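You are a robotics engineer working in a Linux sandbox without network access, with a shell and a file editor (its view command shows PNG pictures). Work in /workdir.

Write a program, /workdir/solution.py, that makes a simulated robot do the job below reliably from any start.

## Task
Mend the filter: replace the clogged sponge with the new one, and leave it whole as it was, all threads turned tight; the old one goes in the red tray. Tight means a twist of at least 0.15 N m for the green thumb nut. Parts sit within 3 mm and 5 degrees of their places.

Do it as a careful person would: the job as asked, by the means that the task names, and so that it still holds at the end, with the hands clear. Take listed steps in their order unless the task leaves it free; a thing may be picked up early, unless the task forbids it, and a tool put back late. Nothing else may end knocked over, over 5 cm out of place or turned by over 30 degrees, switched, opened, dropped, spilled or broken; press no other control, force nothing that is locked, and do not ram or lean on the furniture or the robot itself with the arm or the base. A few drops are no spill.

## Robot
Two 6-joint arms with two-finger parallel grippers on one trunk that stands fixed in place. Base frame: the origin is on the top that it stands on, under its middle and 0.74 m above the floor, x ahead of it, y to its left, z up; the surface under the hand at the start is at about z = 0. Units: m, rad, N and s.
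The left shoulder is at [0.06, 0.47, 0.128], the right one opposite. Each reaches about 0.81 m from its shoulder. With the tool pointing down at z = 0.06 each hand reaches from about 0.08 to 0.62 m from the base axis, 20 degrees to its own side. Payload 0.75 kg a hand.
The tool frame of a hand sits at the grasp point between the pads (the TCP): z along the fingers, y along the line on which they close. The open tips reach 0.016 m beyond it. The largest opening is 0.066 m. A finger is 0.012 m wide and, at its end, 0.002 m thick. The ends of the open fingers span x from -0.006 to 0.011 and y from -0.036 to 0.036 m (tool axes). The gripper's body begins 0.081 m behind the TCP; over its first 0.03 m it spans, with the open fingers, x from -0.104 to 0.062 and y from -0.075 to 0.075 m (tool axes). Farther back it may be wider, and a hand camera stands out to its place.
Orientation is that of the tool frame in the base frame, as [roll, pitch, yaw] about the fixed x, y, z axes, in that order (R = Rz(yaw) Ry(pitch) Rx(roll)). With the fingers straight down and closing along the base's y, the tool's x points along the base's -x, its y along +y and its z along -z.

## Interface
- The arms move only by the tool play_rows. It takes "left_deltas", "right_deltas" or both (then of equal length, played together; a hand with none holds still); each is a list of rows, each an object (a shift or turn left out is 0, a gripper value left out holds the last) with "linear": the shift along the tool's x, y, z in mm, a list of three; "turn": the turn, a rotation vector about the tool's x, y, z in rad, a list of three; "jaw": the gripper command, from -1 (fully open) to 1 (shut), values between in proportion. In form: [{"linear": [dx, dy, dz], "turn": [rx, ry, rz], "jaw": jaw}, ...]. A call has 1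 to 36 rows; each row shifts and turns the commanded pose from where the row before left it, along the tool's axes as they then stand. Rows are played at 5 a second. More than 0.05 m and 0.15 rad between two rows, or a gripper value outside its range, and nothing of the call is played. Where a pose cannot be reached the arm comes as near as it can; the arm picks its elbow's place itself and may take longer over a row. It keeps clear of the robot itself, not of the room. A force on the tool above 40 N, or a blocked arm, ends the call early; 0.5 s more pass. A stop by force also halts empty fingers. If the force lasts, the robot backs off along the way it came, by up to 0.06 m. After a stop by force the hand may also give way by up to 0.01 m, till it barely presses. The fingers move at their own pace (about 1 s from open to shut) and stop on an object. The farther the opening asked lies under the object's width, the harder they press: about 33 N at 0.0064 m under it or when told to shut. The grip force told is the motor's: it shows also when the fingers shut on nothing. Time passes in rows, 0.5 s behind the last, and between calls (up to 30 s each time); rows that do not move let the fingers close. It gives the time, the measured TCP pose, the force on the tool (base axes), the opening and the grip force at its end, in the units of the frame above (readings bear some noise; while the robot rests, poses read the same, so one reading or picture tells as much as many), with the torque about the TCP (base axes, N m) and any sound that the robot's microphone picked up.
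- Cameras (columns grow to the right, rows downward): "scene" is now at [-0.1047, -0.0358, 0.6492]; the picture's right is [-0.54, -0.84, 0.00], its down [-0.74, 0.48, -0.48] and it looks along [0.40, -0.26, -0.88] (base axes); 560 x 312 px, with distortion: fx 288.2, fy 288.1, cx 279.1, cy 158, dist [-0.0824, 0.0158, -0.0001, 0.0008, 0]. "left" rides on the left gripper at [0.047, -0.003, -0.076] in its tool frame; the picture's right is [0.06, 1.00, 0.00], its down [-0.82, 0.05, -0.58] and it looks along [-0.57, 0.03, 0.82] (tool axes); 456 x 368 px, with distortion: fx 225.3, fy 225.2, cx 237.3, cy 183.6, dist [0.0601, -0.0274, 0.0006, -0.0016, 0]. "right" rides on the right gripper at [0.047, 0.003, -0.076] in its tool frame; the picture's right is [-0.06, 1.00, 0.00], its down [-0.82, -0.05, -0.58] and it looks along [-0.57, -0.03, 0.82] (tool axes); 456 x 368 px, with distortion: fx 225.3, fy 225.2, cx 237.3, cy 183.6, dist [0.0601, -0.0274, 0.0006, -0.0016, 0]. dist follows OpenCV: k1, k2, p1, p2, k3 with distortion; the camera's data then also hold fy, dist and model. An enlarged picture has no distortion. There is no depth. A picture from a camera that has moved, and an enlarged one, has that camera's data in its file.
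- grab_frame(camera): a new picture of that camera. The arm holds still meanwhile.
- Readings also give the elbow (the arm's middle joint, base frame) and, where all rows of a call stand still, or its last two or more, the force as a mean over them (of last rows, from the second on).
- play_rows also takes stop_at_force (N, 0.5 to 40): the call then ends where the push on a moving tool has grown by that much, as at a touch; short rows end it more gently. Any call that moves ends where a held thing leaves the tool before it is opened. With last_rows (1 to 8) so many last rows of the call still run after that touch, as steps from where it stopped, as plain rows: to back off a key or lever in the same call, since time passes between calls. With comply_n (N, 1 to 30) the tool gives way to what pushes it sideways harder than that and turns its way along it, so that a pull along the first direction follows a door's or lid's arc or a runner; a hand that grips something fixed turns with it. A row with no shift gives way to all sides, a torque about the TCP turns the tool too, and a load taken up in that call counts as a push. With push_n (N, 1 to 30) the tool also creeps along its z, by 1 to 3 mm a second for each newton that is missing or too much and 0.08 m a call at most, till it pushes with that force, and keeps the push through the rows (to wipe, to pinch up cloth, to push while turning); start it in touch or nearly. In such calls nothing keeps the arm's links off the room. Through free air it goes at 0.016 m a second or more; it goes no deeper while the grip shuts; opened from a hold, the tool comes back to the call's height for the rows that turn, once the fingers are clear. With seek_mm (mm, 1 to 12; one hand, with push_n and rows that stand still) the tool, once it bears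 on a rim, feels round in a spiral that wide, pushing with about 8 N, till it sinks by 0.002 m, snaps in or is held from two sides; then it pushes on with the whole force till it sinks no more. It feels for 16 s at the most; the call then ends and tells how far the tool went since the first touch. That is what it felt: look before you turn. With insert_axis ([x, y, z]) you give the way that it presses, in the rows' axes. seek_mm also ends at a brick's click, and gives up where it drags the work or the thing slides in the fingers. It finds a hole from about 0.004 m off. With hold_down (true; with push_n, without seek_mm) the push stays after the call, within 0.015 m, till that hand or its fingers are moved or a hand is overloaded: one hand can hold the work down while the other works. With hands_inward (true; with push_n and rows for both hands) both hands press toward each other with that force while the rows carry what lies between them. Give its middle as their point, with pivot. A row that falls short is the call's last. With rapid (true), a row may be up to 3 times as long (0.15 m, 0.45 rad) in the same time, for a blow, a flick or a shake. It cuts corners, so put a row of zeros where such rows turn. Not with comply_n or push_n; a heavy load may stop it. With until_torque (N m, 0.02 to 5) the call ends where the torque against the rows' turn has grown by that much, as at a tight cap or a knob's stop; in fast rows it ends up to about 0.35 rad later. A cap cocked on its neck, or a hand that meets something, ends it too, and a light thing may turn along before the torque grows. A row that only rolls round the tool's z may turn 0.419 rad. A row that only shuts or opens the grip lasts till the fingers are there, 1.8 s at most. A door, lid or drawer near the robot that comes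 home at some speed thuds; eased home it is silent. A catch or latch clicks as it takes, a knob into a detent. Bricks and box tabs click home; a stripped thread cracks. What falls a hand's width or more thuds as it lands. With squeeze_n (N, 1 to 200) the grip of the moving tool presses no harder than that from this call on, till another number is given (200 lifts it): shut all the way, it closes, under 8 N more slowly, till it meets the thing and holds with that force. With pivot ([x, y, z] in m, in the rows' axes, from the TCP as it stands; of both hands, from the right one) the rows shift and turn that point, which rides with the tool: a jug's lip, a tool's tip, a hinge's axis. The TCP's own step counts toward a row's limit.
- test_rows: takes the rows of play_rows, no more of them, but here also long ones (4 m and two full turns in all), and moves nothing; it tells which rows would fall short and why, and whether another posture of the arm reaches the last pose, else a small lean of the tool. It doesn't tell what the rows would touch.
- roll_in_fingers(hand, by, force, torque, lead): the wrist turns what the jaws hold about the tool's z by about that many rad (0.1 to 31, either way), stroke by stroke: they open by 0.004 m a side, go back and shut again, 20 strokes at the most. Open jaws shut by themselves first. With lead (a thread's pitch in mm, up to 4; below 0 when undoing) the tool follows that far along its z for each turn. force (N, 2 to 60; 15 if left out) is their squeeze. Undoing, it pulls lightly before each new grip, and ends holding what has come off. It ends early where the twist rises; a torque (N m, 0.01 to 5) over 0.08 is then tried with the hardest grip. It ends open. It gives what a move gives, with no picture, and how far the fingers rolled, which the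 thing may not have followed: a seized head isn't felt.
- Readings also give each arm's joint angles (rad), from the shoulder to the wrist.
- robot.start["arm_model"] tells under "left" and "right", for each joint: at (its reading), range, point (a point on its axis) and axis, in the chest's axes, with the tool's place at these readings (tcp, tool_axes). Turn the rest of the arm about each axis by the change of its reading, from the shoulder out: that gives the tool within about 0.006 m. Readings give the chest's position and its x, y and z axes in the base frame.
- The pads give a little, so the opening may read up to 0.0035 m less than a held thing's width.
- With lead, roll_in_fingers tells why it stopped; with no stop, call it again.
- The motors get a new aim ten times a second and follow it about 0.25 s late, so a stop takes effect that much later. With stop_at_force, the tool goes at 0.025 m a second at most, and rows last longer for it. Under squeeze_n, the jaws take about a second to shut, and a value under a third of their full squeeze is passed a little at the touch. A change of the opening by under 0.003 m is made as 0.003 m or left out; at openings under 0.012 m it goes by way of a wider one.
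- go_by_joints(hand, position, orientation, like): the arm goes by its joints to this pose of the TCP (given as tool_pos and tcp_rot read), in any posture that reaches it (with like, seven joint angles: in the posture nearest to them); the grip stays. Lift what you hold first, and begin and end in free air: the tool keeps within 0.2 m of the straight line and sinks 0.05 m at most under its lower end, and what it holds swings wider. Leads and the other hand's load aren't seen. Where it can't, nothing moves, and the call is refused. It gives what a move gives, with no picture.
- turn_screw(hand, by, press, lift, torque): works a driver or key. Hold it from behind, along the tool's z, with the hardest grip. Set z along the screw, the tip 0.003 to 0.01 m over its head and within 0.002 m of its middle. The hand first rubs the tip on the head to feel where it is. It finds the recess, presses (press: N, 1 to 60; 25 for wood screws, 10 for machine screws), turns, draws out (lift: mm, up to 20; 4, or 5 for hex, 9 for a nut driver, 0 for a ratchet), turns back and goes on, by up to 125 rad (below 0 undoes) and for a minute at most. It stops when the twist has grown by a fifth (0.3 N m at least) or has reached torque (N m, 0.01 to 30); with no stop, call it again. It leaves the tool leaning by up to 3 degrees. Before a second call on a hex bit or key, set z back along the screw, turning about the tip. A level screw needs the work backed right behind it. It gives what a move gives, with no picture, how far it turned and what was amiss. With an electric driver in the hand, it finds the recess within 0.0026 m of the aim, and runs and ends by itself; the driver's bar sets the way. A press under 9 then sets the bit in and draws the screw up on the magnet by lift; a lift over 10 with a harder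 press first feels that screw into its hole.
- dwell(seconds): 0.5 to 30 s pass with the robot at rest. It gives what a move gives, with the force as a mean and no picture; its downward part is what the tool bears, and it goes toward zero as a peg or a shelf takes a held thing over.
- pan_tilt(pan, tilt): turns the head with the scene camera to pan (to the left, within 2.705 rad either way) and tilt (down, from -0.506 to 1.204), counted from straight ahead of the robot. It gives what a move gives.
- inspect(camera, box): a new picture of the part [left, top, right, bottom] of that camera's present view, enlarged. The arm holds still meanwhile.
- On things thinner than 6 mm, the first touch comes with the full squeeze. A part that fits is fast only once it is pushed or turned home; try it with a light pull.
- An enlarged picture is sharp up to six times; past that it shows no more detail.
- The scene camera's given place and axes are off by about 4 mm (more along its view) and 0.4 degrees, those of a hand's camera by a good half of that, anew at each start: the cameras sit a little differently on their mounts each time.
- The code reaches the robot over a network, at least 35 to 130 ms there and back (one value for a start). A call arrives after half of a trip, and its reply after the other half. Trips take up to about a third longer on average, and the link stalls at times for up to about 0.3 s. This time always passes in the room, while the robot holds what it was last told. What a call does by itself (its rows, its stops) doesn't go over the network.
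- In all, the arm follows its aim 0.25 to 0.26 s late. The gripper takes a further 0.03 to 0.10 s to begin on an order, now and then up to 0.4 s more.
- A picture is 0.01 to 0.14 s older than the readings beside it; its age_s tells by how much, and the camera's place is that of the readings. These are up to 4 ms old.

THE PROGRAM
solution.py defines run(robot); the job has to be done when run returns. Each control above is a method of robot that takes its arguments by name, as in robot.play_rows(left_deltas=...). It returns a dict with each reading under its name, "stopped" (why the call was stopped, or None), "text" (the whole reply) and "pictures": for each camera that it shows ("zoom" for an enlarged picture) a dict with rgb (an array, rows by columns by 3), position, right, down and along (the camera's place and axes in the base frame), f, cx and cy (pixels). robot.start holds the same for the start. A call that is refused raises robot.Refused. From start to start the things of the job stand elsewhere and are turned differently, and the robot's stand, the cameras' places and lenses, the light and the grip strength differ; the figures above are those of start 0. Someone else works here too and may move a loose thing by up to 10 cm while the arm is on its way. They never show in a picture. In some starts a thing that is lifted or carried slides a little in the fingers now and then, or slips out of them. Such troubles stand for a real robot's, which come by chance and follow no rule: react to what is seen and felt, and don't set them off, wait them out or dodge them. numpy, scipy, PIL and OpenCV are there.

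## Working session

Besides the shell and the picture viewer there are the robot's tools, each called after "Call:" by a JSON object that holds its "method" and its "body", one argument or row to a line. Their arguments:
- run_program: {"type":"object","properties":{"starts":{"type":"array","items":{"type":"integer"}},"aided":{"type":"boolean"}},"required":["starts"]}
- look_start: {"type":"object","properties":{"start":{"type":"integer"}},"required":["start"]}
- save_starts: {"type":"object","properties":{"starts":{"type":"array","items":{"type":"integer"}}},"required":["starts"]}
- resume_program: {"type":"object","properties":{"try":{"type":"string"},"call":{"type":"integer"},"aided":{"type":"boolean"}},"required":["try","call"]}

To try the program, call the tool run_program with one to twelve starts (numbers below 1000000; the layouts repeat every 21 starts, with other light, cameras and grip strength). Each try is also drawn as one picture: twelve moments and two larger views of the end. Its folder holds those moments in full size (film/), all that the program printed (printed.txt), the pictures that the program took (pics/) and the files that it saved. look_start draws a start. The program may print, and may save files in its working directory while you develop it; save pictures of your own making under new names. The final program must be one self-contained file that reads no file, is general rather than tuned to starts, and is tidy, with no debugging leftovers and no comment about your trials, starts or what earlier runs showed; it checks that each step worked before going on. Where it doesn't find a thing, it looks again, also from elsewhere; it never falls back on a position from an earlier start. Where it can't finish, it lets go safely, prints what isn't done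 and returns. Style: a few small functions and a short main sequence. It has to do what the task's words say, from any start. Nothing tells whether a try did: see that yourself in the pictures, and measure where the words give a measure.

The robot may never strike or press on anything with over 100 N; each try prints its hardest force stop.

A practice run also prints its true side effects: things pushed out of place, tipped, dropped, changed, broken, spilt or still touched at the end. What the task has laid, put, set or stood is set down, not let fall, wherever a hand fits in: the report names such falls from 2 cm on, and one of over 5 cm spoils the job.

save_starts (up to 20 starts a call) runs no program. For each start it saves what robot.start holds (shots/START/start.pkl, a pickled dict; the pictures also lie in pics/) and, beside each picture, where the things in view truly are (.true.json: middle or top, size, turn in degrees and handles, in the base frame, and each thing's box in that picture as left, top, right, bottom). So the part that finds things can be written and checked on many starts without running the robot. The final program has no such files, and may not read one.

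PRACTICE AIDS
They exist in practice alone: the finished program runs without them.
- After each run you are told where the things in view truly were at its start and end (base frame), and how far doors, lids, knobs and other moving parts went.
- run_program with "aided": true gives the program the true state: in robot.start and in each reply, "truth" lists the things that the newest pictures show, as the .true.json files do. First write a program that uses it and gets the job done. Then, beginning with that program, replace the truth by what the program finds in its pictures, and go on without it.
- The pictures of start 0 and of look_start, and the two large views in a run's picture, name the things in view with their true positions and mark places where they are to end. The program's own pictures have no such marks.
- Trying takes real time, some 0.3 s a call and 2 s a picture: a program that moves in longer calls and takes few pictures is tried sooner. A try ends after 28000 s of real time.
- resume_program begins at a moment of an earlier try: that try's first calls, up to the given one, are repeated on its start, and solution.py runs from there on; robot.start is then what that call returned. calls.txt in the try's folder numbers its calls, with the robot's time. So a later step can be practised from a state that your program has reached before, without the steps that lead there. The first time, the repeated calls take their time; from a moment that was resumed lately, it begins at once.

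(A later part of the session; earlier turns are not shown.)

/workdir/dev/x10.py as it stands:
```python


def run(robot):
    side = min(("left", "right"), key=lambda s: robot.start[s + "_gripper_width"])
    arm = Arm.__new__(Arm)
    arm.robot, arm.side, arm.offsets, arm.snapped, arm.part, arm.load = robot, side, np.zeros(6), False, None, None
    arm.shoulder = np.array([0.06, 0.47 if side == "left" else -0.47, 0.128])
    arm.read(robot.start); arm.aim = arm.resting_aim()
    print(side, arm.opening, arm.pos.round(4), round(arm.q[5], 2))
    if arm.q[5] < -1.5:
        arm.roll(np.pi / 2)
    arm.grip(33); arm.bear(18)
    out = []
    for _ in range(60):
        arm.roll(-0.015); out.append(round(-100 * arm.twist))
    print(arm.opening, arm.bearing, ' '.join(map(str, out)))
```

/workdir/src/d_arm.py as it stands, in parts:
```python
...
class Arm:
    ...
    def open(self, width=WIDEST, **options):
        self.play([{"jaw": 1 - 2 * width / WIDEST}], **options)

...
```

Call:
{"method": "run_program", "body": {
  "starts": [89,90,91,92,93,94,95,96,97,98,99,100],
  "aided": false
}}

```text
start 89: the program ran to its end; ended at 1106 s after 660 calls; force stops 0; side effects: none; picture: runs/048_start89/film.png
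truly, at the start (base frame, m): filter stand middle [0.133, -0.005, 0.086], turned -73.0 degrees; green gravel basket middle [0.133, -0.005, 0.033], turned -73.0 degrees; new sponge middle [0.04, -0.18, 0.018], turned -112.0 degrees; white ring basket middle [0.133, -0.005, 0.094], turned -73.0 degrees; orange carbon basket middle [0.133, -0.005, 0.12], turned -73.0 degrees; filter cover middle [0.133, -0.005, 0.138], turned -73.0 degrees; green thumb nut middle [0.133, -0.005, 0.15], turned -73.0 degrees; outlet pipe middle [0.133, -0.005, 0.186], turned -73.0 degrees; clogged sponge middle [0.133, -0.005, 0.063], turned -73.0 degrees; tower scrap top [0.07, 0.197, 0.004], turned -60.0 degrees; leaflet middle [0.396, -0.32, 0.133], turned -75.0 degrees; red tray middle [0.07, 0.197, 0.015], turned -60.0 degrees
truly, at the end (base frame, m): filter stand middle [0.139, -0.007, 0.086], turned -117.0 degrees; green gravel basket middle [0.139, -0.007, 0.033], turned -117.0 degrees; new sponge middle [0.14, -0.008, 0.063], turned -28.0 degrees; white ring basket middle [0.14, -0.007, 0.094], turned -107.0 degrees; orange carbon basket middle [0.14, -0.008, 0.12], turned -98.0 degrees; filter cover middle [0.14, -0.008, 0.138], turned -111.0 degrees; green thumb nut middle [0.139, -0.007, 0.15], turned 125.0 degrees; outlet pipe middle [0.139, -0.007, 0.186], turned -24.0 degrees; clogged sponge middle [0.067, 0.194, 0.022], turned 135.0 degrees; tower scrap top [0.07, 0.197, 0.004], turned -60.0 degrees; leaflet middle [0.396, -0.32, 0.133], turned -75.0 degrees
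Mishap: the orange basket is not seen where it was.

start 90: the program ran to its end; ended at 1059 s after 676 calls; force stops 0; side effects: none; picture: runs/048_start90/film.png
truly, at the start (base frame, m): filter stand middle [0.285, -0.02, 0.086], turned -121.0 degrees; green gravel basket middle [0.285, -0.02, 0.033], turned -121.0 degrees; new sponge middle [0.212, -0.186, 0.018], turned -116.0 degrees; white ring basket middle [0.285, -0.02, 0.094], turned -121.0 degrees; orange carbon basket middle [0.285, -0.02, 0.12], turned -121.0 degrees; filter cover middle [0.285, -0.02, 0.138], turned -121.0 degrees; green thumb nut middle [0.285, -0.02, 0.15], turned -121.0 degrees; outlet pipe middle [0.285, -0.02, 0.186], turned -121.0 degrees; clogged sponge middle [0.285, -0.02, 0.063], turned -121.0 degrees; tower scrap top [0.131, 0.227, 0.004], turned -91.0 degrees; leaflet middle [0.435, -0.409, 0.133], turned -72.0 degrees; red tray middle [0.131, 0.227, 0.015], turned -91.0 degrees
truly, at the end (base frame, m): filter stand middle [0.283, -0.027, 0.086], turned -112.0 degrees; green gravel basket middle [0.283, -0.027, 0.033], turned -113.0 degrees; new sponge middle [0.283, -0.028, 0.063], turned -130.0 degrees; white ring basket middle [0.282, -0.028, 0.094], turned -120.0 degrees; orange carbon basket middle [0.283, -0.027, 0.12], turned -104.0 degrees; filter cover middle [0.283, -0.027, 0.138], turned -69.0 degrees; green thumb nut middle [0.283, -0.027, 0.15], turned 123.0 degrees; outlet pipe middle [0.283, -0.027, 0.186], turned -121.0 degrees; clogged sponge middle [0.128, 0.22, 0.022], turned 46.0 degrees; tower scrap top [0.131, 0.227, 0.004], turned -91.0 degrees; leaflet middle [0.435, -0.409, 0.133], turned -72.0 degrees

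start 91: the program ran to its end; ended at 979 s after 615 calls; force stops 0; side effects: none; picture: runs/048_start91/film.png
truly, at the start (base frame, m): filter stand middle [0.132, -0.065, 0.086], turned -106.0 degrees; green gravel basket middle [0.132, -0.065, 0.033], turned -106.0 degrees; new sponge middle [0.038, -0.131, 0.018], turned -116.0 degrees; white ring basket middle [0.132, -0.065, 0.094], turned -106.0 degrees; orange carbon basket middle [0.132, -0.065, 0.12], turned -106.0 degrees; filter cover middle [0.132, -0.065, 0.138], turned -106.0 degrees; green thumb nut middle [0.132, -0.065, 0.15], turned -106.0 degrees; outlet pipe middle [0.132, -0.065, 0.186], turned -106.0 degrees; clogged sponge middle [0.132, -0.065, 0.063], turned -106.0 degrees; tower scrap top [0.173, 0.167, 0.004], turned -117.0 degrees; leaflet middle [0.367, -0.357, 0.133], turned -104.0 degrees; red tray middle [0.173, 0.167, 0.015], turned -117.0 degrees
truly, at the end (base frame, m): filter stand middle [0.133, -0.067, 0.086], turned -100.0 degrees; green gravel basket middle [0.133, -0.067, 0.033], turned -100.0 degrees; new sponge middle [0.133, -0.066, 0.063], turned 49.0 degrees; white ring basket middle [0.133, -0.067, 0.094], turned -107.0 degrees; orange carbon basket middle [0.132, -0.067, 0.12], turned -110.0 degrees; filter cover middle [0.132, -0.066, 0.138], turned -119.0 degrees; green thumb nut middle [0.133, -0.067, 0.15], turned 155.0 degrees; outlet pipe middle [0.133, -0.067, 0.186], turned -85.0 degrees; clogged sponge middle [0.159, 0.176, 0.022], turned -156.0 degrees; tower scrap top [0.173, 0.167, 0.004], turned -117.0 degrees; leaflet middle [0.367, -0.357, 0.133], turned -104.0 degrees

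start 92: the program ran to its end; ended at 1027 s after 655 calls; force stops 0; side effects: none; picture: runs/048_start92/film.png
truly, at the start (base frame, m): filter stand middle [0.163, -0.169, 0.086], turned -77.0 degrees; green gravel basket middle [0.163, -0.169, 0.033], turned -77.0 degrees; new sponge middle [0.213, -0.339, 0.018], turned -83.0 degrees; white ring basket middle [0.163, -0.169, 0.094], turned -77.0 degrees; orange carbon basket middle [0.163, -0.169, 0.12], turned -77.0 degrees; filter cover middle [0.163, -0.169, 0.138], turned -77.0 degrees; green thumb nut middle [0.163, -0.169, 0.15], turned -77.0 degrees; outlet pipe middle [0.163, -0.169, 0.186], turned -77.0 degrees; clogged sponge middle [0.163, -0.169, 0.063], turned -77.0 degrees; tower scrap top [0.191, 0.183, 0.004], turned -107.0 degrees; leaflet middle [0.428, -0.386, 0.133], turned -90.0 degrees; red tray middle [0.191, 0.183, 0.015], turned -107.0 degrees
truly, at the end (base frame, m): filter stand middle [0.153, -0.178, 0.086], turned -80.0 degrees; green gravel basket middle [0.153, -0.178, 0.033], turned -79.0 degrees; new sponge middle [0.153, -0.177, 0.063], turned -117.0 degrees; white ring basket middle [0.153, -0.178, 0.094], turned -87.0 degrees; orange carbon basket middle [0.154, -0.177, 0.12], turned -86.0 degrees; filter cover middle [0.153, -0.177, 0.138], turned -85.0 degrees; green thumb nut middle [0.153, -0.178, 0.15], turned 166.0 degrees; outlet pipe middle [0.153, -0.178, 0.186], turned -67.0 degrees; clogged sponge middle [0.194, 0.191, 0.022], turned -166.0 degrees; tower scrap top [0.191, 0.183, 0.004], turned -107.0 degrees; leaflet middle [0.428, -0.386, 0.133], turned -90.0 degrees

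start 93: the program ran to its end; ended at 1057 s after 709 calls; force stops 0; side effects: none; picture: runs/048_start93/film.png
truly, at the start (base frame, m): filter stand middle [0.283, -0.001, 0.086], turned -101.0 degrees; green gravel basket middle [0.283, -0.001, 0.033], turned -101.0 degrees; new sponge middle [0.118, -0.186, 0.018], turned -106.0 degrees; white ring basket middle [0.283, -0.001, 0.094], turned -101.0 degrees; orange carbon basket middle [0.283, -0.001, 0.12], turned -101.0 degrees; filter cover middle [0.283, -0.001, 0.138], turned -101.0 degrees; green thumb nut middle [0.283, -0.001, 0.15], turned -101.0 degrees; outlet pipe middle [0.283, -0.001, 0.186], turned -101.0 degrees; clogged sponge middle [0.283, -0.001, 0.063], turned -101.0 degrees; tower scrap top [0.233, 0.199, 0.004], turned -122.0 degrees; red tray middle [0.233, 0.199, 0.015], turned -122.0 degrees; leaflet middle [0.39, -0.322, 0.133], turned -90.0 degrees
truly, at the end (base frame, m): filter stand middle [0.279, 0.01, 0.086], turned 157.0 degrees; green gravel basket middle [0.279, 0.01, 0.033], turned 157.0 degrees; new sponge middle [0.279, 0.01, 0.063], turned -152.0 degrees; white ring basket middle [0.279, 0.009, 0.094], turned 155.0 degrees; orange carbon basket middle [0.28, 0.009, 0.12], turned -27.0 degrees; filter cover middle [0.279, 0.009, 0.138], turned 15.0 degrees; green thumb nut middle [0.279, 0.01, 0.15], turned 19.0 degrees; outlet pipe middle [0.279, 0.01, 0.186], turned -161.0 degrees; clogged sponge middle [0.227, 0.202, 0.022], turned 42.0 degrees; tower scrap top [0.233, 0.199, 0.004], turned -122.0 degrees; leaflet middle [0.39, -0.322, 0.133], turned -90.0 degrees
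Mishap: the orange basket is not seen where it was.

start 94: the program ran to its end; ended at 749 s after 435 calls; force stops 0; side effects: none; picture: runs/048_start94/film.png
truly, at the start (base frame, m): filter stand middle [0.065, -0.273, 0.086], turned -44.0 degrees; green gravel basket middle [0.066, -0.275, 0.037], turned -39.0 degrees; new sponge middle [0.092, -0.286, 0.034], turned -81.0 degrees; white ring basket middle [0.064, -0.274, 0.097], turned -49.0 degrees; orange carbon basket middle [0.064, -0.273, 0.123], turned -46.0 degrees; filter cover middle [0.065, -0.274, 0.141], turned -35.0 degrees; green thumb nut middle [0.065, -0.273, 0.152], turned -35.0 degrees; outlet pipe middle [-0.031, -0.329, 0.01], turned -84.0 degrees; clogged sponge middle [0.065, -0.274, 0.067], turned -38.0 degrees; tower scrap top [0.194, -0.086, 0.004], turned 25.0 degrees; leaflet middle [0.419, -0.34, 0.133], turned -90.0 degrees
truly, at the end (base frame, m): filter stand middle [0.065, -0.273, 0.086], turned -44.0 degrees; green gravel basket middle [0.066, -0.275, 0.037], turned -39.0 degrees; new sponge middle [0.092, -0.286, 0.034], turned -81.0 degrees; white ring basket middle [0.064, -0.274, 0.097], turned -49.0 degrees; orange carbon basket middle [0.064, -0.273, 0.123], turned -46.0 degrees; filter cover middle [0.065, -0.274, 0.141], turned -35.0 degrees; green thumb nut middle [0.065, -0.273, 0.152], turned -35.0 degrees; outlet pipe middle [-0.031, -0.329, 0.01], turned -84.0 degrees; clogged sponge middle [0.065, -0.274, 0.067], turned -38.0 degrees; tower scrap top [0.194, -0.086, 0.004], turned 25.0 degrees; red tray middle [0.194, -0.086, 0.015], turned 25.0 degrees
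Mishap: the right hand gets no good sight of the filter.
Mishap: the right hand gets no good sight of the filter.
Mishap: the right hand gets no good sight of the filter.
Mishap: the right hand gets no good sight of the filter.
Mishap: the right hand did not get to its place.
Mishap: no hand reaches the outlet pipe.
Mishap: the fingers did not close on the outlet pipe.
Mishap: the filter is nowhere to be seen.
Mishap: the fingers did not close on the outlet pipe.
Mishap: the fingers did not close on the outlet pipe.
Stopped: too many mishaps with the outlet pipe. Not done: take off the outlet pipe, take off the thumb nut, take off the cover, take off the orange basket, take off the white basket, put the clogged sponge in the tray, fit the new sponge, fit the white basket, fit the orange basket, fit the cover, fit the thumb nut, fit the outlet pipe.

start 95: the program ran to its end; ended at 1010 s after 666 calls; force stops 0; side effects: none; picture: runs/048_start95/film.png
truly, at the start (base frame, m): filter stand middle [0.171, -0.148, 0.086], turned -150.0 degrees; green gravel basket middle [0.171, -0.148, 0.033], turned -150.0 degrees; new sponge middle [0.087, -0.107, 0.018], turned -118.0 degrees; white ring basket middle [0.171, -0.148, 0.094], turned -150.0 degrees; orange carbon basket middle [0.171, -0.148, 0.12], turned -150.0 degrees; filter cover middle [0.171, -0.148, 0.138], turned -150.0 degrees; green thumb nut middle [0.171, -0.148, 0.15], turned -150.0 degrees; outlet pipe middle [0.171, -0.148, 0.186], turned -150.0 degrees; clogged sponge middle [0.171, -0.148, 0.063], turned -150.0 degrees; tower scrap top [0.136, 0.169, 0.004], turned -74.0 degrees; leaflet middle [0.401, -0.412, 0.133], turned -79.0 degrees
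truly, at the end (base frame, m): filter stand middle [0.16, -0.165, 0.086], turned -163.0 degrees; green gravel basket middle [0.16, -0.165, 0.033], turned -163.0 degrees; new sponge middle [0.159, -0.164, 0.063], turned 157.0 degrees; white ring basket middle [0.159, -0.165, 0.094], turned 140.0 degrees; orange carbon basket middle [0.159, -0.164, 0.12], turned 166.0 degrees; filter cover middle [0.159, -0.164, 0.138], turned -164.0 degrees; green thumb nut middle [0.16, -0.165, 0.15], turned 73.0 degrees; outlet pipe middle [0.16, -0.165, 0.186], turned -151.0 degrees; clogged sponge middle [0.147, 0.175, 0.022], turned -36.0 degrees; tower scrap top [0.136, 0.169, 0.004], turned -74.0 degrees; leaflet middle [0.401, -0.412, 0.133], turned -79.0 degrees
Mishap: the orange basket is not seen where it was.

start 96: the program ran to its end; ended at 969 s after 637 calls; force stops 0; side effects: none; picture: runs/048_start96/film.png
truly, at the start (base frame, m): filter stand middle [0.071, -0.149, 0.086], turned -5.0 degrees; green gravel basket middle [0.071, -0.149, 0.033], turned -5.0 degrees; new sponge middle [0.161, -0.214, 0.018], turned -55.0 degrees; white ring basket middle [0.071, -0.149, 0.094], turned -5.0 degrees; orange carbon basket middle [0.071, -0.149, 0.12], turned -5.0 degrees; filter cover middle [0.071, -0.149, 0.138], turned -5.0 degrees; green thumb nut middle [0.071, -0.149, 0.15], turned -5.0 degrees; outlet pipe middle [0.071, -0.149, 0.186], turned -5.0 degrees; clogged sponge middle [0.071, -0.149, 0.063], turned -5.0 degrees; tower scrap top [0.179, 0.089, 0.004], turned -129.0 degrees; leaflet middle [0.408, -0.363, 0.133], turned -99.0 degrees
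truly, at the end (base frame, m): filter stand middle [0.071, -0.151, 0.086], turned -2.0 degrees; green gravel basket middle [0.071, -0.151, 0.033], turned -2.0 degrees; new sponge middle [0.071, -0.15, 0.063], turned -2.0 degrees; white ring basket middle [0.072, -0.151, 0.094], turned 2.0 degrees; orange carbon basket middle [0.072, -0.151, 0.12], turned -15.0 degrees; filter cover middle [0.072, -0.15, 0.138], turned -2.0 degrees; green thumb nut middle [0.071, -0.151, 0.15], turned -133.0 degrees; outlet pipe middle [0.071, -0.151, 0.186], turned -26.0 degrees; clogged sponge middle [0.183, 0.085, 0.022], turned -85.0 degrees; tower scrap top [0.179, 0.089, 0.004], turned -129.0 degrees; leaflet middle [0.408, -0.363, 0.133], turned -99.0 degrees

start 97: the program ran to its end; ended at 989 s after 619 calls; force stops 0; side effects: none; picture: runs/048_start97/film.png
truly, at the start (base frame, m): filter stand middle [0.179, -0.068, 0.086], turned -146.0 degrees; green gravel basket middle [0.179, -0.068, 0.033], turned -146.0 degrees; new sponge middle [0.035, -0.293, 0.018], turned -110.0 degrees; white ring basket middle [0.179, -0.068, 0.094], turned -146.0 degrees; orange carbon basket middle [0.179, -0.068, 0.12], turned -146.0 degrees; filter cover middle [0.179, -0.068, 0.138], turned -146.0 degrees; green thumb nut middle [0.179, -0.068, 0.15], turned -146.0 degrees; outlet pipe middle [0.179, -0.068, 0.186], turned -146.0 degrees; clogged sponge middle [0.179, -0.068, 0.063], turned -146.0 degrees; tower scrap top [0.173, 0.128, 0.004], turned -91.0 degrees; leaflet middle [0.479, -0.373, 0.133], turned -75.0 degrees
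truly, at the end (base frame, m): filter stand middle [0.18, -0.071, 0.086], turned -144.0 degrees; green gravel basket middle [0.18, -0.071, 0.033], turned -144.0 degrees; new sponge middle [0.179, -0.071, 0.063], turned -135.0 degrees; white ring basket middle [0.179, -0.071, 0.094], turned -144.0 degrees; orange carbon basket middle [0.18, -0.071, 0.12], turned -147.0 degrees; filter cover middle [0.179, -0.071, 0.138], turned -144.0 degrees; green thumb nut middle [0.18, -0.071, 0.15], turned 97.0 degrees; outlet pipe middle [0.18, -0.071, 0.186], turned -133.0 degrees; clogged sponge middle [0.17, 0.129, 0.022], turned 45.0 degrees; tower scrap top [0.173, 0.128, 0.004], turned -91.0 degrees; leaflet middle [0.479, -0.373, 0.133], turned -75.0 degrees

start 98: the program ran to its end; ended at 982 s after 604 calls; force stops 0; side effects: none; picture: runs/048_start98/film.png
truly, at the start (base frame, m): filter stand middle [0.06, -0.238, 0.086], turned -24.0 degrees; green gravel basket middle [0.06, -0.238, 0.033], turned -24.0 degrees; new sponge middle [0.151, -0.243, 0.018], turned -82.0 degrees; white ring basket middle [0.06, -0.238, 0.094], turned -24.0 degrees; orange carbon basket middle [0.06, -0.238, 0.12], turned -24.0 degrees; filter cover middle [0.06, -0.238, 0.138], turned -24.0 degrees; green thumb nut middle [0.06, -0.238, 0.15], turned -24.0 degrees; outlet pipe middle [0.06, -0.238, 0.186], turned -24.0 degrees; clogged sponge middle [0.06, -0.238, 0.063], turned -24.0 degrees; tower scrap top [0.252, 0.116, 0.004], turned -129.0 degrees; leaflet middle [0.356, -0.422, 0.133], turned -73.0 degrees
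truly, at the end (base frame, m): filter stand middle [0.056, -0.241, 0.086], turned -28.0 degrees; green gravel basket middle [0.056, -0.241, 0.033], turned -27.0 degrees; new sponge middle [0.056, -0.24, 0.063], turned -117.0 degrees; white ring basket middle [0.055, -0.241, 0.094], turned -28.0 degrees; orange carbon basket middle [0.055, -0.241, 0.12], turned -22.0 degrees; filter cover middle [0.055, -0.241, 0.138], turned -19.0 degrees; green thumb nut middle [0.056, -0.241, 0.15], turned -152.0 degrees; outlet pipe middle [0.056, -0.241, 0.186], turned -15.0 degrees; clogged sponge middle [0.245, 0.123, 0.022], turned 134.0 degrees; tower scrap top [0.252, 0.116, 0.004], turned -129.0 degrees; leaflet middle [0.356, -0.422, 0.133], turned -73.0 degrees

start 99: the program ran to its end; ended at 1012 s after 646 calls; force stops 0; side effects: none; picture: runs/048_start99/film.png
truly, at the start (base frame, m): filter stand middle [0.119, 0.091, 0.086], turned -92.0 degrees; green gravel basket middle [0.119, 0.091, 0.033], turned -92.0 degrees; new sponge middle [0.175, -0.221, 0.018], turned -84.0 degrees; white ring basket middle [0.119, 0.091, 0.094], turned -92.0 degrees; orange carbon basket middle [0.119, 0.091, 0.12], turned -92.0 degrees; filter cover middle [0.119, 0.091, 0.138], turned -92.0 degrees; green thumb nut middle [0.119, 0.091, 0.15], turned -92.0 degrees; outlet pipe middle [0.119, 0.091, 0.186], turned -92.0 degrees; clogged sponge middle [0.119, 0.091, 0.063], turned -92.0 degrees; tower scrap top [0.11, 0.289, 0.004], turned -86.0 degrees; leaflet middle [0.44, -0.303, 0.133], turned -86.0 degrees; red tray middle [0.11, 0.289, 0.015], turned -86.0 degrees
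truly, at the end (base frame, m): filter stand middle [0.117, 0.1, 0.086], turned -114.0 degrees; green gravel basket middle [0.116, 0.099, 0.033], turned -113.0 degrees; new sponge middle [0.117, 0.1, 0.063], turned 155.0 degrees; white ring basket middle [0.117, 0.099, 0.094], turned -114.0 degrees; orange carbon basket middle [0.117, 0.1, 0.12], turned -115.0 degrees; filter cover middle [0.117, 0.1, 0.138], turned -120.0 degrees; green thumb nut middle [0.117, 0.1, 0.15], turned 124.0 degrees; outlet pipe middle [0.117, 0.1, 0.186], turned -95.0 degrees; clogged sponge middle [0.111, 0.291, 0.022], turned 124.0 degrees; tower scrap top [0.11, 0.289, 0.004], turned -86.0 degrees; leaflet middle [0.44, -0.303, 0.133], turned -86.0 degrees; red tray middle [0.11, 0.289, 0.015], turned -86.0 degrees

start 100: the program ran to its end; ended at 957 s after 613 calls; force stops 0; side effects: none; picture: runs/048_start100/film.png
truly, at the start (base frame, m): filter stand middle [0.131, -0.184, 0.086], turned -157.0 degrees; green gravel basket middle [0.131, -0.184, 0.033], turned -157.0 degrees; new sponge middle [0.013, -0.157, 0.018], turned -115.0 degrees; white ring basket middle [0.131, -0.184, 0.094], turned -157.0 degrees; orange carbon basket middle [0.131, -0.184, 0.12], turned -157.0 degrees; filter cover middle [0.131, -0.184, 0.138], turned -157.0 degrees; green thumb nut middle [0.131, -0.184, 0.15], turned -157.0 degrees; outlet pipe middle [0.131, -0.184, 0.186], turned -157.0 degrees; clogged sponge middle [0.131, -0.184, 0.063], turned -157.0 degrees; tower scrap top [0.238, 0.223, 0.004], turned -97.0 degrees; leaflet middle [0.438, -0.381, 0.133], turned -92.0 degrees; red tray middle [0.238, 0.223, 0.015], turned -97.0 degrees
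truly, at the end (base frame, m): filter stand middle [0.142, -0.19, 0.086], turned -159.0 degrees; green gravel basket middle [0.142, -0.19, 0.033], turned -159.0 degrees; new sponge middle [0.142, -0.19, 0.063], turned 142.0 degrees; white ring basket middle [0.142, -0.19, 0.094], turned -158.0 degrees; orange carbon basket middle [0.142, -0.191, 0.12], turned -158.0 degrees; filter cover middle [0.142, -0.191, 0.138], turned -159.0 degrees; green thumb nut middle [0.142, -0.19, 0.15], turned 95.0 degrees; outlet pipe middle [0.142, -0.19, 0.186], turned -157.0 degrees; clogged sponge middle [0.231, 0.217, 0.022], turned 95.0 degrees; tower scrap top [0.238, 0.223, 0.004], turned -97.0 degrees; leaflet middle [0.438, -0.381, 0.133], turned -92.0 degrees; red tray middle [0.238, 0.223, 0.015], turned -97.0 degrees
Mishap: the new sponge is not seen where it was.
```

View /workdir/runs/048_start93/film.png

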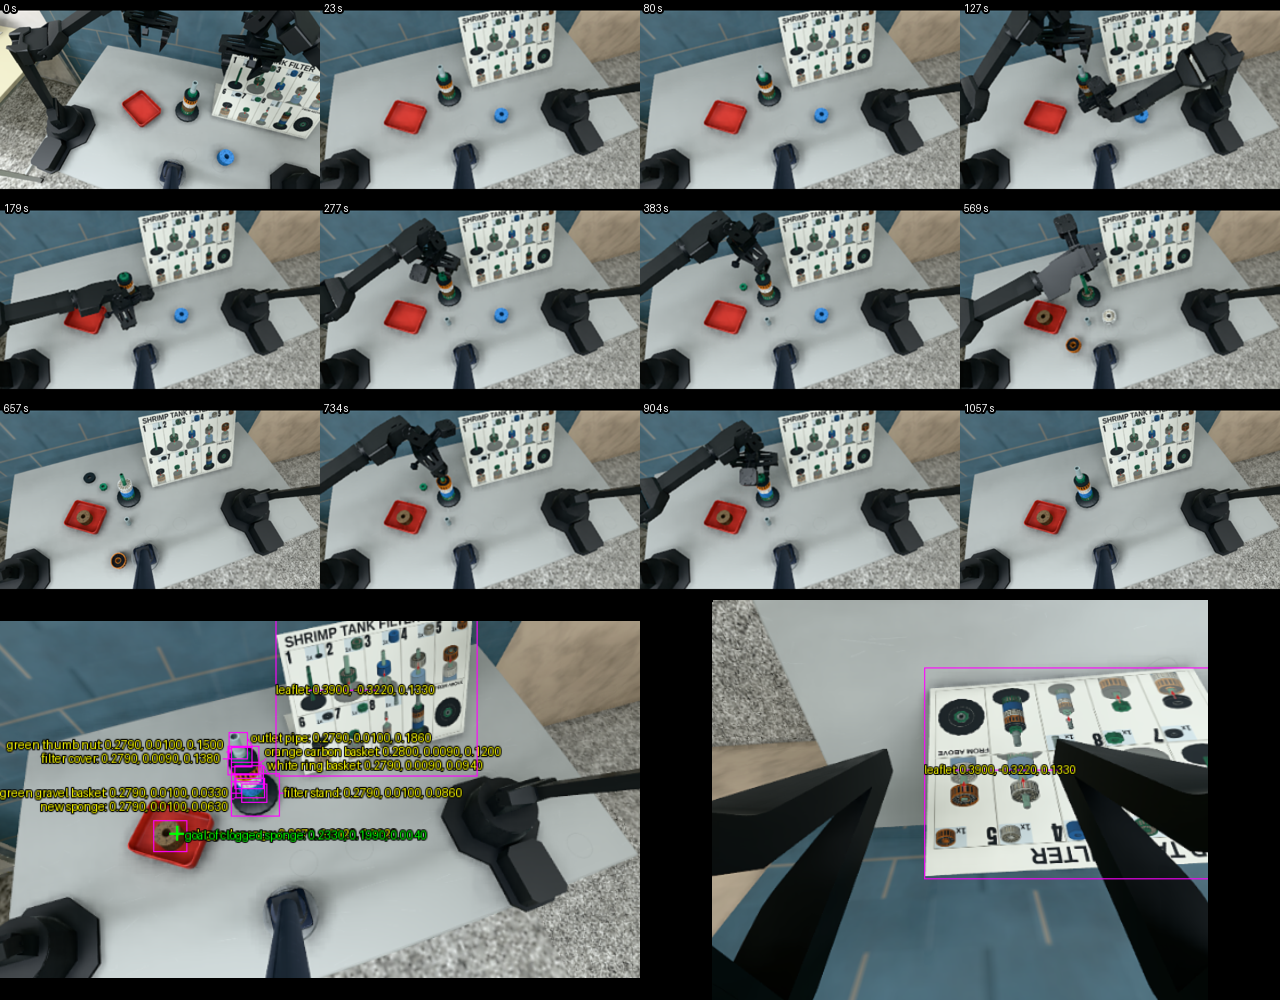

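```bash
cd /workdir; python3 - <<'E'
L=[l.split() for l in open('runs/048_start93/calls.txt')]
prev=0; out=[]
for l in L:
    t=float(l[1]); out.append(f"{l[0]}:{'I' if l[3]=='inspect' else ''}{t-prev:.1f}"); prev=t
print(' '.join(out[-150:]))
E
```

```text
560:I0.0 561:2.6 562:I0.0 563:1.5 564:1.2 565:1.1 566:0.8 567:0.7 568:0.8 569:0.8 570:0.7 571:0.8 572:0.7 573:0.8 574:0.7 575:0.8 576:3.5 577:0.8 578:1.0 579:1.5 580:I0.1 581:2.6 582:I0.0 583:1.6 584:1.1 585:1.5 586:0.7 587:0.8 588:0.8 589:0.7 590:0.8 591:3.6 592:0.7 593:0.8 594:0.9 595:1.6 596:I0.0 597:2.6 598:I0.0 599:1.6 600:1.1 601:1.2 602:1.1 603:1.0 604:0.7 605:0.8 606:0.7 607:8.0 608:3.6 609:0.7 610:1.0 611:1.6 612:I0.0 613:2.6 614:I0.1 615:1.5 616:1.2 617:0.9 618:0.8 619:0.7 620:1.2 621:0.8 622:0.7 623:0.8 624:0.7 625:0.8 626:0.7 627:0.8 628:0.7 629:0.8 630:0.8 631:0.7 632:0.8 633:0.7 634:0.8 635:0.7 636:0.8 637:0.8 638:0.7 639:0.8 640:0.7 641:0.8 642:0.7 643:0.8 644:0.7 645:0.8 646:0.7 647:0.8 648:0.8 649:0.7 650:1.0 651:1.1 652:1.6 653:I0.0 654:1.1 655:1.3 656:7.1 657:I0.1 658:1.2 659:I0.1 660:2.8 661:1.2 662:1.3 663:3.0 664:I0.0 665:4.0 666:I0.1 667:1.8 668:1.2 669:1.1 670:1.2 671:1.1 672:1.2 673:1.1 674:I0.1 675:1.6 676:1.2 677:1.4 678:0.7 679:0.8 680:0.8 681:0.7 682:0.8 683:0.7 684:0.9 685:0.7 686:0.8 687:0.8 688:0.7 689:0.8 690:0.8 691:0.8 692:0.8 693:0.7 694:0.8 695:0.7 696:0.8 697:0.8 698:0.7 699:0.8 700:0.7 701:1.6 702:2.2 703:I0.0 704:1.1 705:2.1 706:0.8 707:2.4 708:6.1 709:0.8
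```

```bash
cd /workdir; cat src/[a-y]_*.py dev/x10.py > solution.py
```

```text
(no output)
```

Call:
{"method": "resume_program", "body": {
  "try": "048_start93",
  "call": 650
}}

```text
start 93: the program ran to its end; ended at 1039 s after 72 calls; force stops 0; side effects: tower nut is still touched; picture: runs/049_start93/film.png
truly, at the start (base frame, m): filter stand middle [0.283, -0.001, 0.086], turned -101.0 degrees; green gravel basket middle [0.283, -0.001, 0.033], turned -101.0 degrees; new sponge middle [0.118, -0.186, 0.018], turned -106.0 degrees; white ring basket middle [0.283, -0.001, 0.094], turned -101.0 degrees; orange carbon basket middle [0.283, -0.001, 0.12], turned -101.0 degrees; filter cover middle [0.283, -0.001, 0.138], turned -101.0 degrees; green thumb nut middle [0.283, -0.001, 0.15], turned -101.0 degrees; outlet pipe middle [0.283, -0.001, 0.186], turned -101.0 degrees; clogged sponge middle [0.283, -0.001, 0.063], turned -101.0 degrees; tower scrap top [0.233, 0.199, 0.004], turned -122.0 degrees; red tray middle [0.233, 0.199, 0.015], turned -122.0 degrees; leaflet middle [0.39, -0.322, 0.133], turned -90.0 degrees
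truly, at the end (base frame, m): filter stand middle [0.28, 0.01, 0.086], turned 158.0 degrees; green gravel basket middle [0.279, 0.01, 0.033], turned 158.0 degrees; new sponge middle [0.279, 0.01, 0.064], turned -151.0 degrees; white ring basket middle [0.28, 0.009, 0.094], turned 156.0 degrees; orange carbon basket middle [0.28, 0.009, 0.12], turned -25.0 degrees; filter cover middle [0.28, 0.009, 0.138], turned 17.0 degrees; green thumb nut middle [0.28, 0.01, 0.15], turned 71.0 degrees; outlet pipe middle [0.156, 0.031, 0.025], turned -159.0 degrees; clogged sponge middle [0.227, 0.202, 0.022], turned 42.0 degrees; tower scrap top [0.233, 0.199, 0.004], turned -122.0 degrees; red tray middle [0.233, 0.199, 0.015], turned -122.0 degrees; leaflet middle [0.39, -0.322, 0.133], turned -90.0 degrees
left 0.0477 [0.2763 0.0077 0.1662] -2.25
0.0339 9.9 28 27 32 26 24 24 25 21 19 21 17 20 16 21 17 15 13 14 12 13 11 11 11 15 8 10 12 6 7 10 8 9 6 11 7 11 10 8 6 9 2 8 8 5 8 0 12 3 2 3 3 6 4 3 7 4 5 5 5 4
```

```bash
cd /workdir; printf 'def run(robot):\n    print(robot.start["left_ft_force"], robot.start["left_torque"], robot.start["left_tool_pos"], robot.start["left_gripper_width"])\n' > solution.py
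```

```text
(no output)
```

Call:
{"method": "resume_program", "body": {
  "try": "048_start93",
  "call": 606
}}

```text
start 93: the program ran to its end; ended at 937 s after 0 calls; force stops 0; side effects: tower nut is still touched; picture: runs/050_start93/film.png
truly, at the start (base frame, m): filter stand middle [0.283, -0.001, 0.086], turned -101.0 degrees; green gravel basket middle [0.283, -0.001, 0.033], turned -101.0 degrees; new sponge middle [0.118, -0.186, 0.018], turned -106.0 degrees; white ring basket middle [0.283, -0.001, 0.094], turned -101.0 degrees; orange carbon basket middle [0.283, -0.001, 0.12], turned -101.0 degrees; filter cover middle [0.283, -0.001, 0.138], turned -101.0 degrees; green thumb nut middle [0.283, -0.001, 0.15], turned -101.0 degrees; outlet pipe middle [0.283, -0.001, 0.186], turned -101.0 degrees; clogged sponge middle [0.283, -0.001, 0.063], turned -101.0 degrees; tower scrap top [0.233, 0.199, 0.004], turned -122.0 degrees; red tray middle [0.233, 0.199, 0.015], turned -122.0 degrees; leaflet middle [0.39, -0.322, 0.133], turned -90.0 degrees
truly, at the end (base frame, m): filter stand middle [0.279, 0.009, 0.086], turned 158.0 degrees; green gravel basket middle [0.279, 0.009, 0.033], turned 158.0 degrees; new sponge middle [0.279, 0.01, 0.064], turned -151.0 degrees; white ring basket middle [0.279, 0.008, 0.094], turned 156.0 degrees; orange carbon basket middle [0.28, 0.009, 0.12], turned -25.0 degrees; filter cover middle [0.279, 0.009, 0.138], turned 17.0 degrees; green thumb nut middle [0.279, 0.009, 0.151], turned -38.0 degrees; outlet pipe middle [0.156, 0.031, 0.025], turned -159.0 degrees; clogged sponge middle [0.227, 0.202, 0.022], turned 42.0 degrees; tower scrap top [0.233, 0.199, 0.004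], turned -122.0 degrees; red tray middle [0.233, 0.199, 0.015], turned -122.0 degrees; leaflet middle [0.39, -0.322, 0.133], turned -90.0 degrees
[0.5, -0.1, 11.3] [0.13, -0.19, 0.03] [0.2764, 0.0079, 0.1662] 0.0345
```

```bash
cd /workdir; cp dev/final_048.py solution.py; md5sum solution.py
```

```text
e3194a05daacd0c9566ed1ff8e9ca667  solution.py
```

```bash
cd /workdir; cmp solution.py runs/048_start100/solution.py && echo "same file as in the last run"; python3 -m py_compile solution.py && echo compiles; grep -nE "#" solution.py | grep -v -- "-----" | cut -c1-150; grep -nE "^import|^from" solution.py; tail -12 solution.py
```

```text
same file as in the last run
compiles
506:STIFFNESS = np.array([43, 300, 350, 10, 37, 10])  # N m a radian
508:# Balls (x, y, z, radius in mm) that cover the gripper with its camera, and one finger from its inner face outward.
705:PAD = np.array([2.5, 0, 10]) * MM  # the middle of the fingertips, in the tool's axes
787:SEEN = 0.45  # a fit with a lower score has not found its thing
856:IN_VIEW = np.array([-0.078, 0, 0.104])  # a point in the middle of a hand camera's view, in the tool's axes
1011:SOFT_GRIP = 0.0505  # an opening that holds a sponge and leaves its hole wider than the rod
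1169:NUT_LEVEL, NUT_CLEAR = 0.165, 0.048  # the tool's height and the fingers' opening between strokes
1170:SWING = 2.7  # how far the wrist rolls either way
1171:TIGHT = 0.3  # N m as read, the wrist's friction included
2:import contextlib
3:import itertools
4:import re
6:import cv2
7:import numpy as np
8:from scipy.spatial.distance import cdist
9:from scipy.spatial.transform import Rotation


def run(robot):
    bench, steps = Bench(robot), list(STEPS)
    try:
        look_round(bench)
        while steps:
            persist(bench, *steps[0])
            steps.pop(0)
    except (Trouble, robot.Refused) as trouble:
        print(f"Stopped: {trouble}. Not done: " + ", ".join(WORDS[goal].format(part.name) for part, goal in steps) + ".")
    leave(bench)
```

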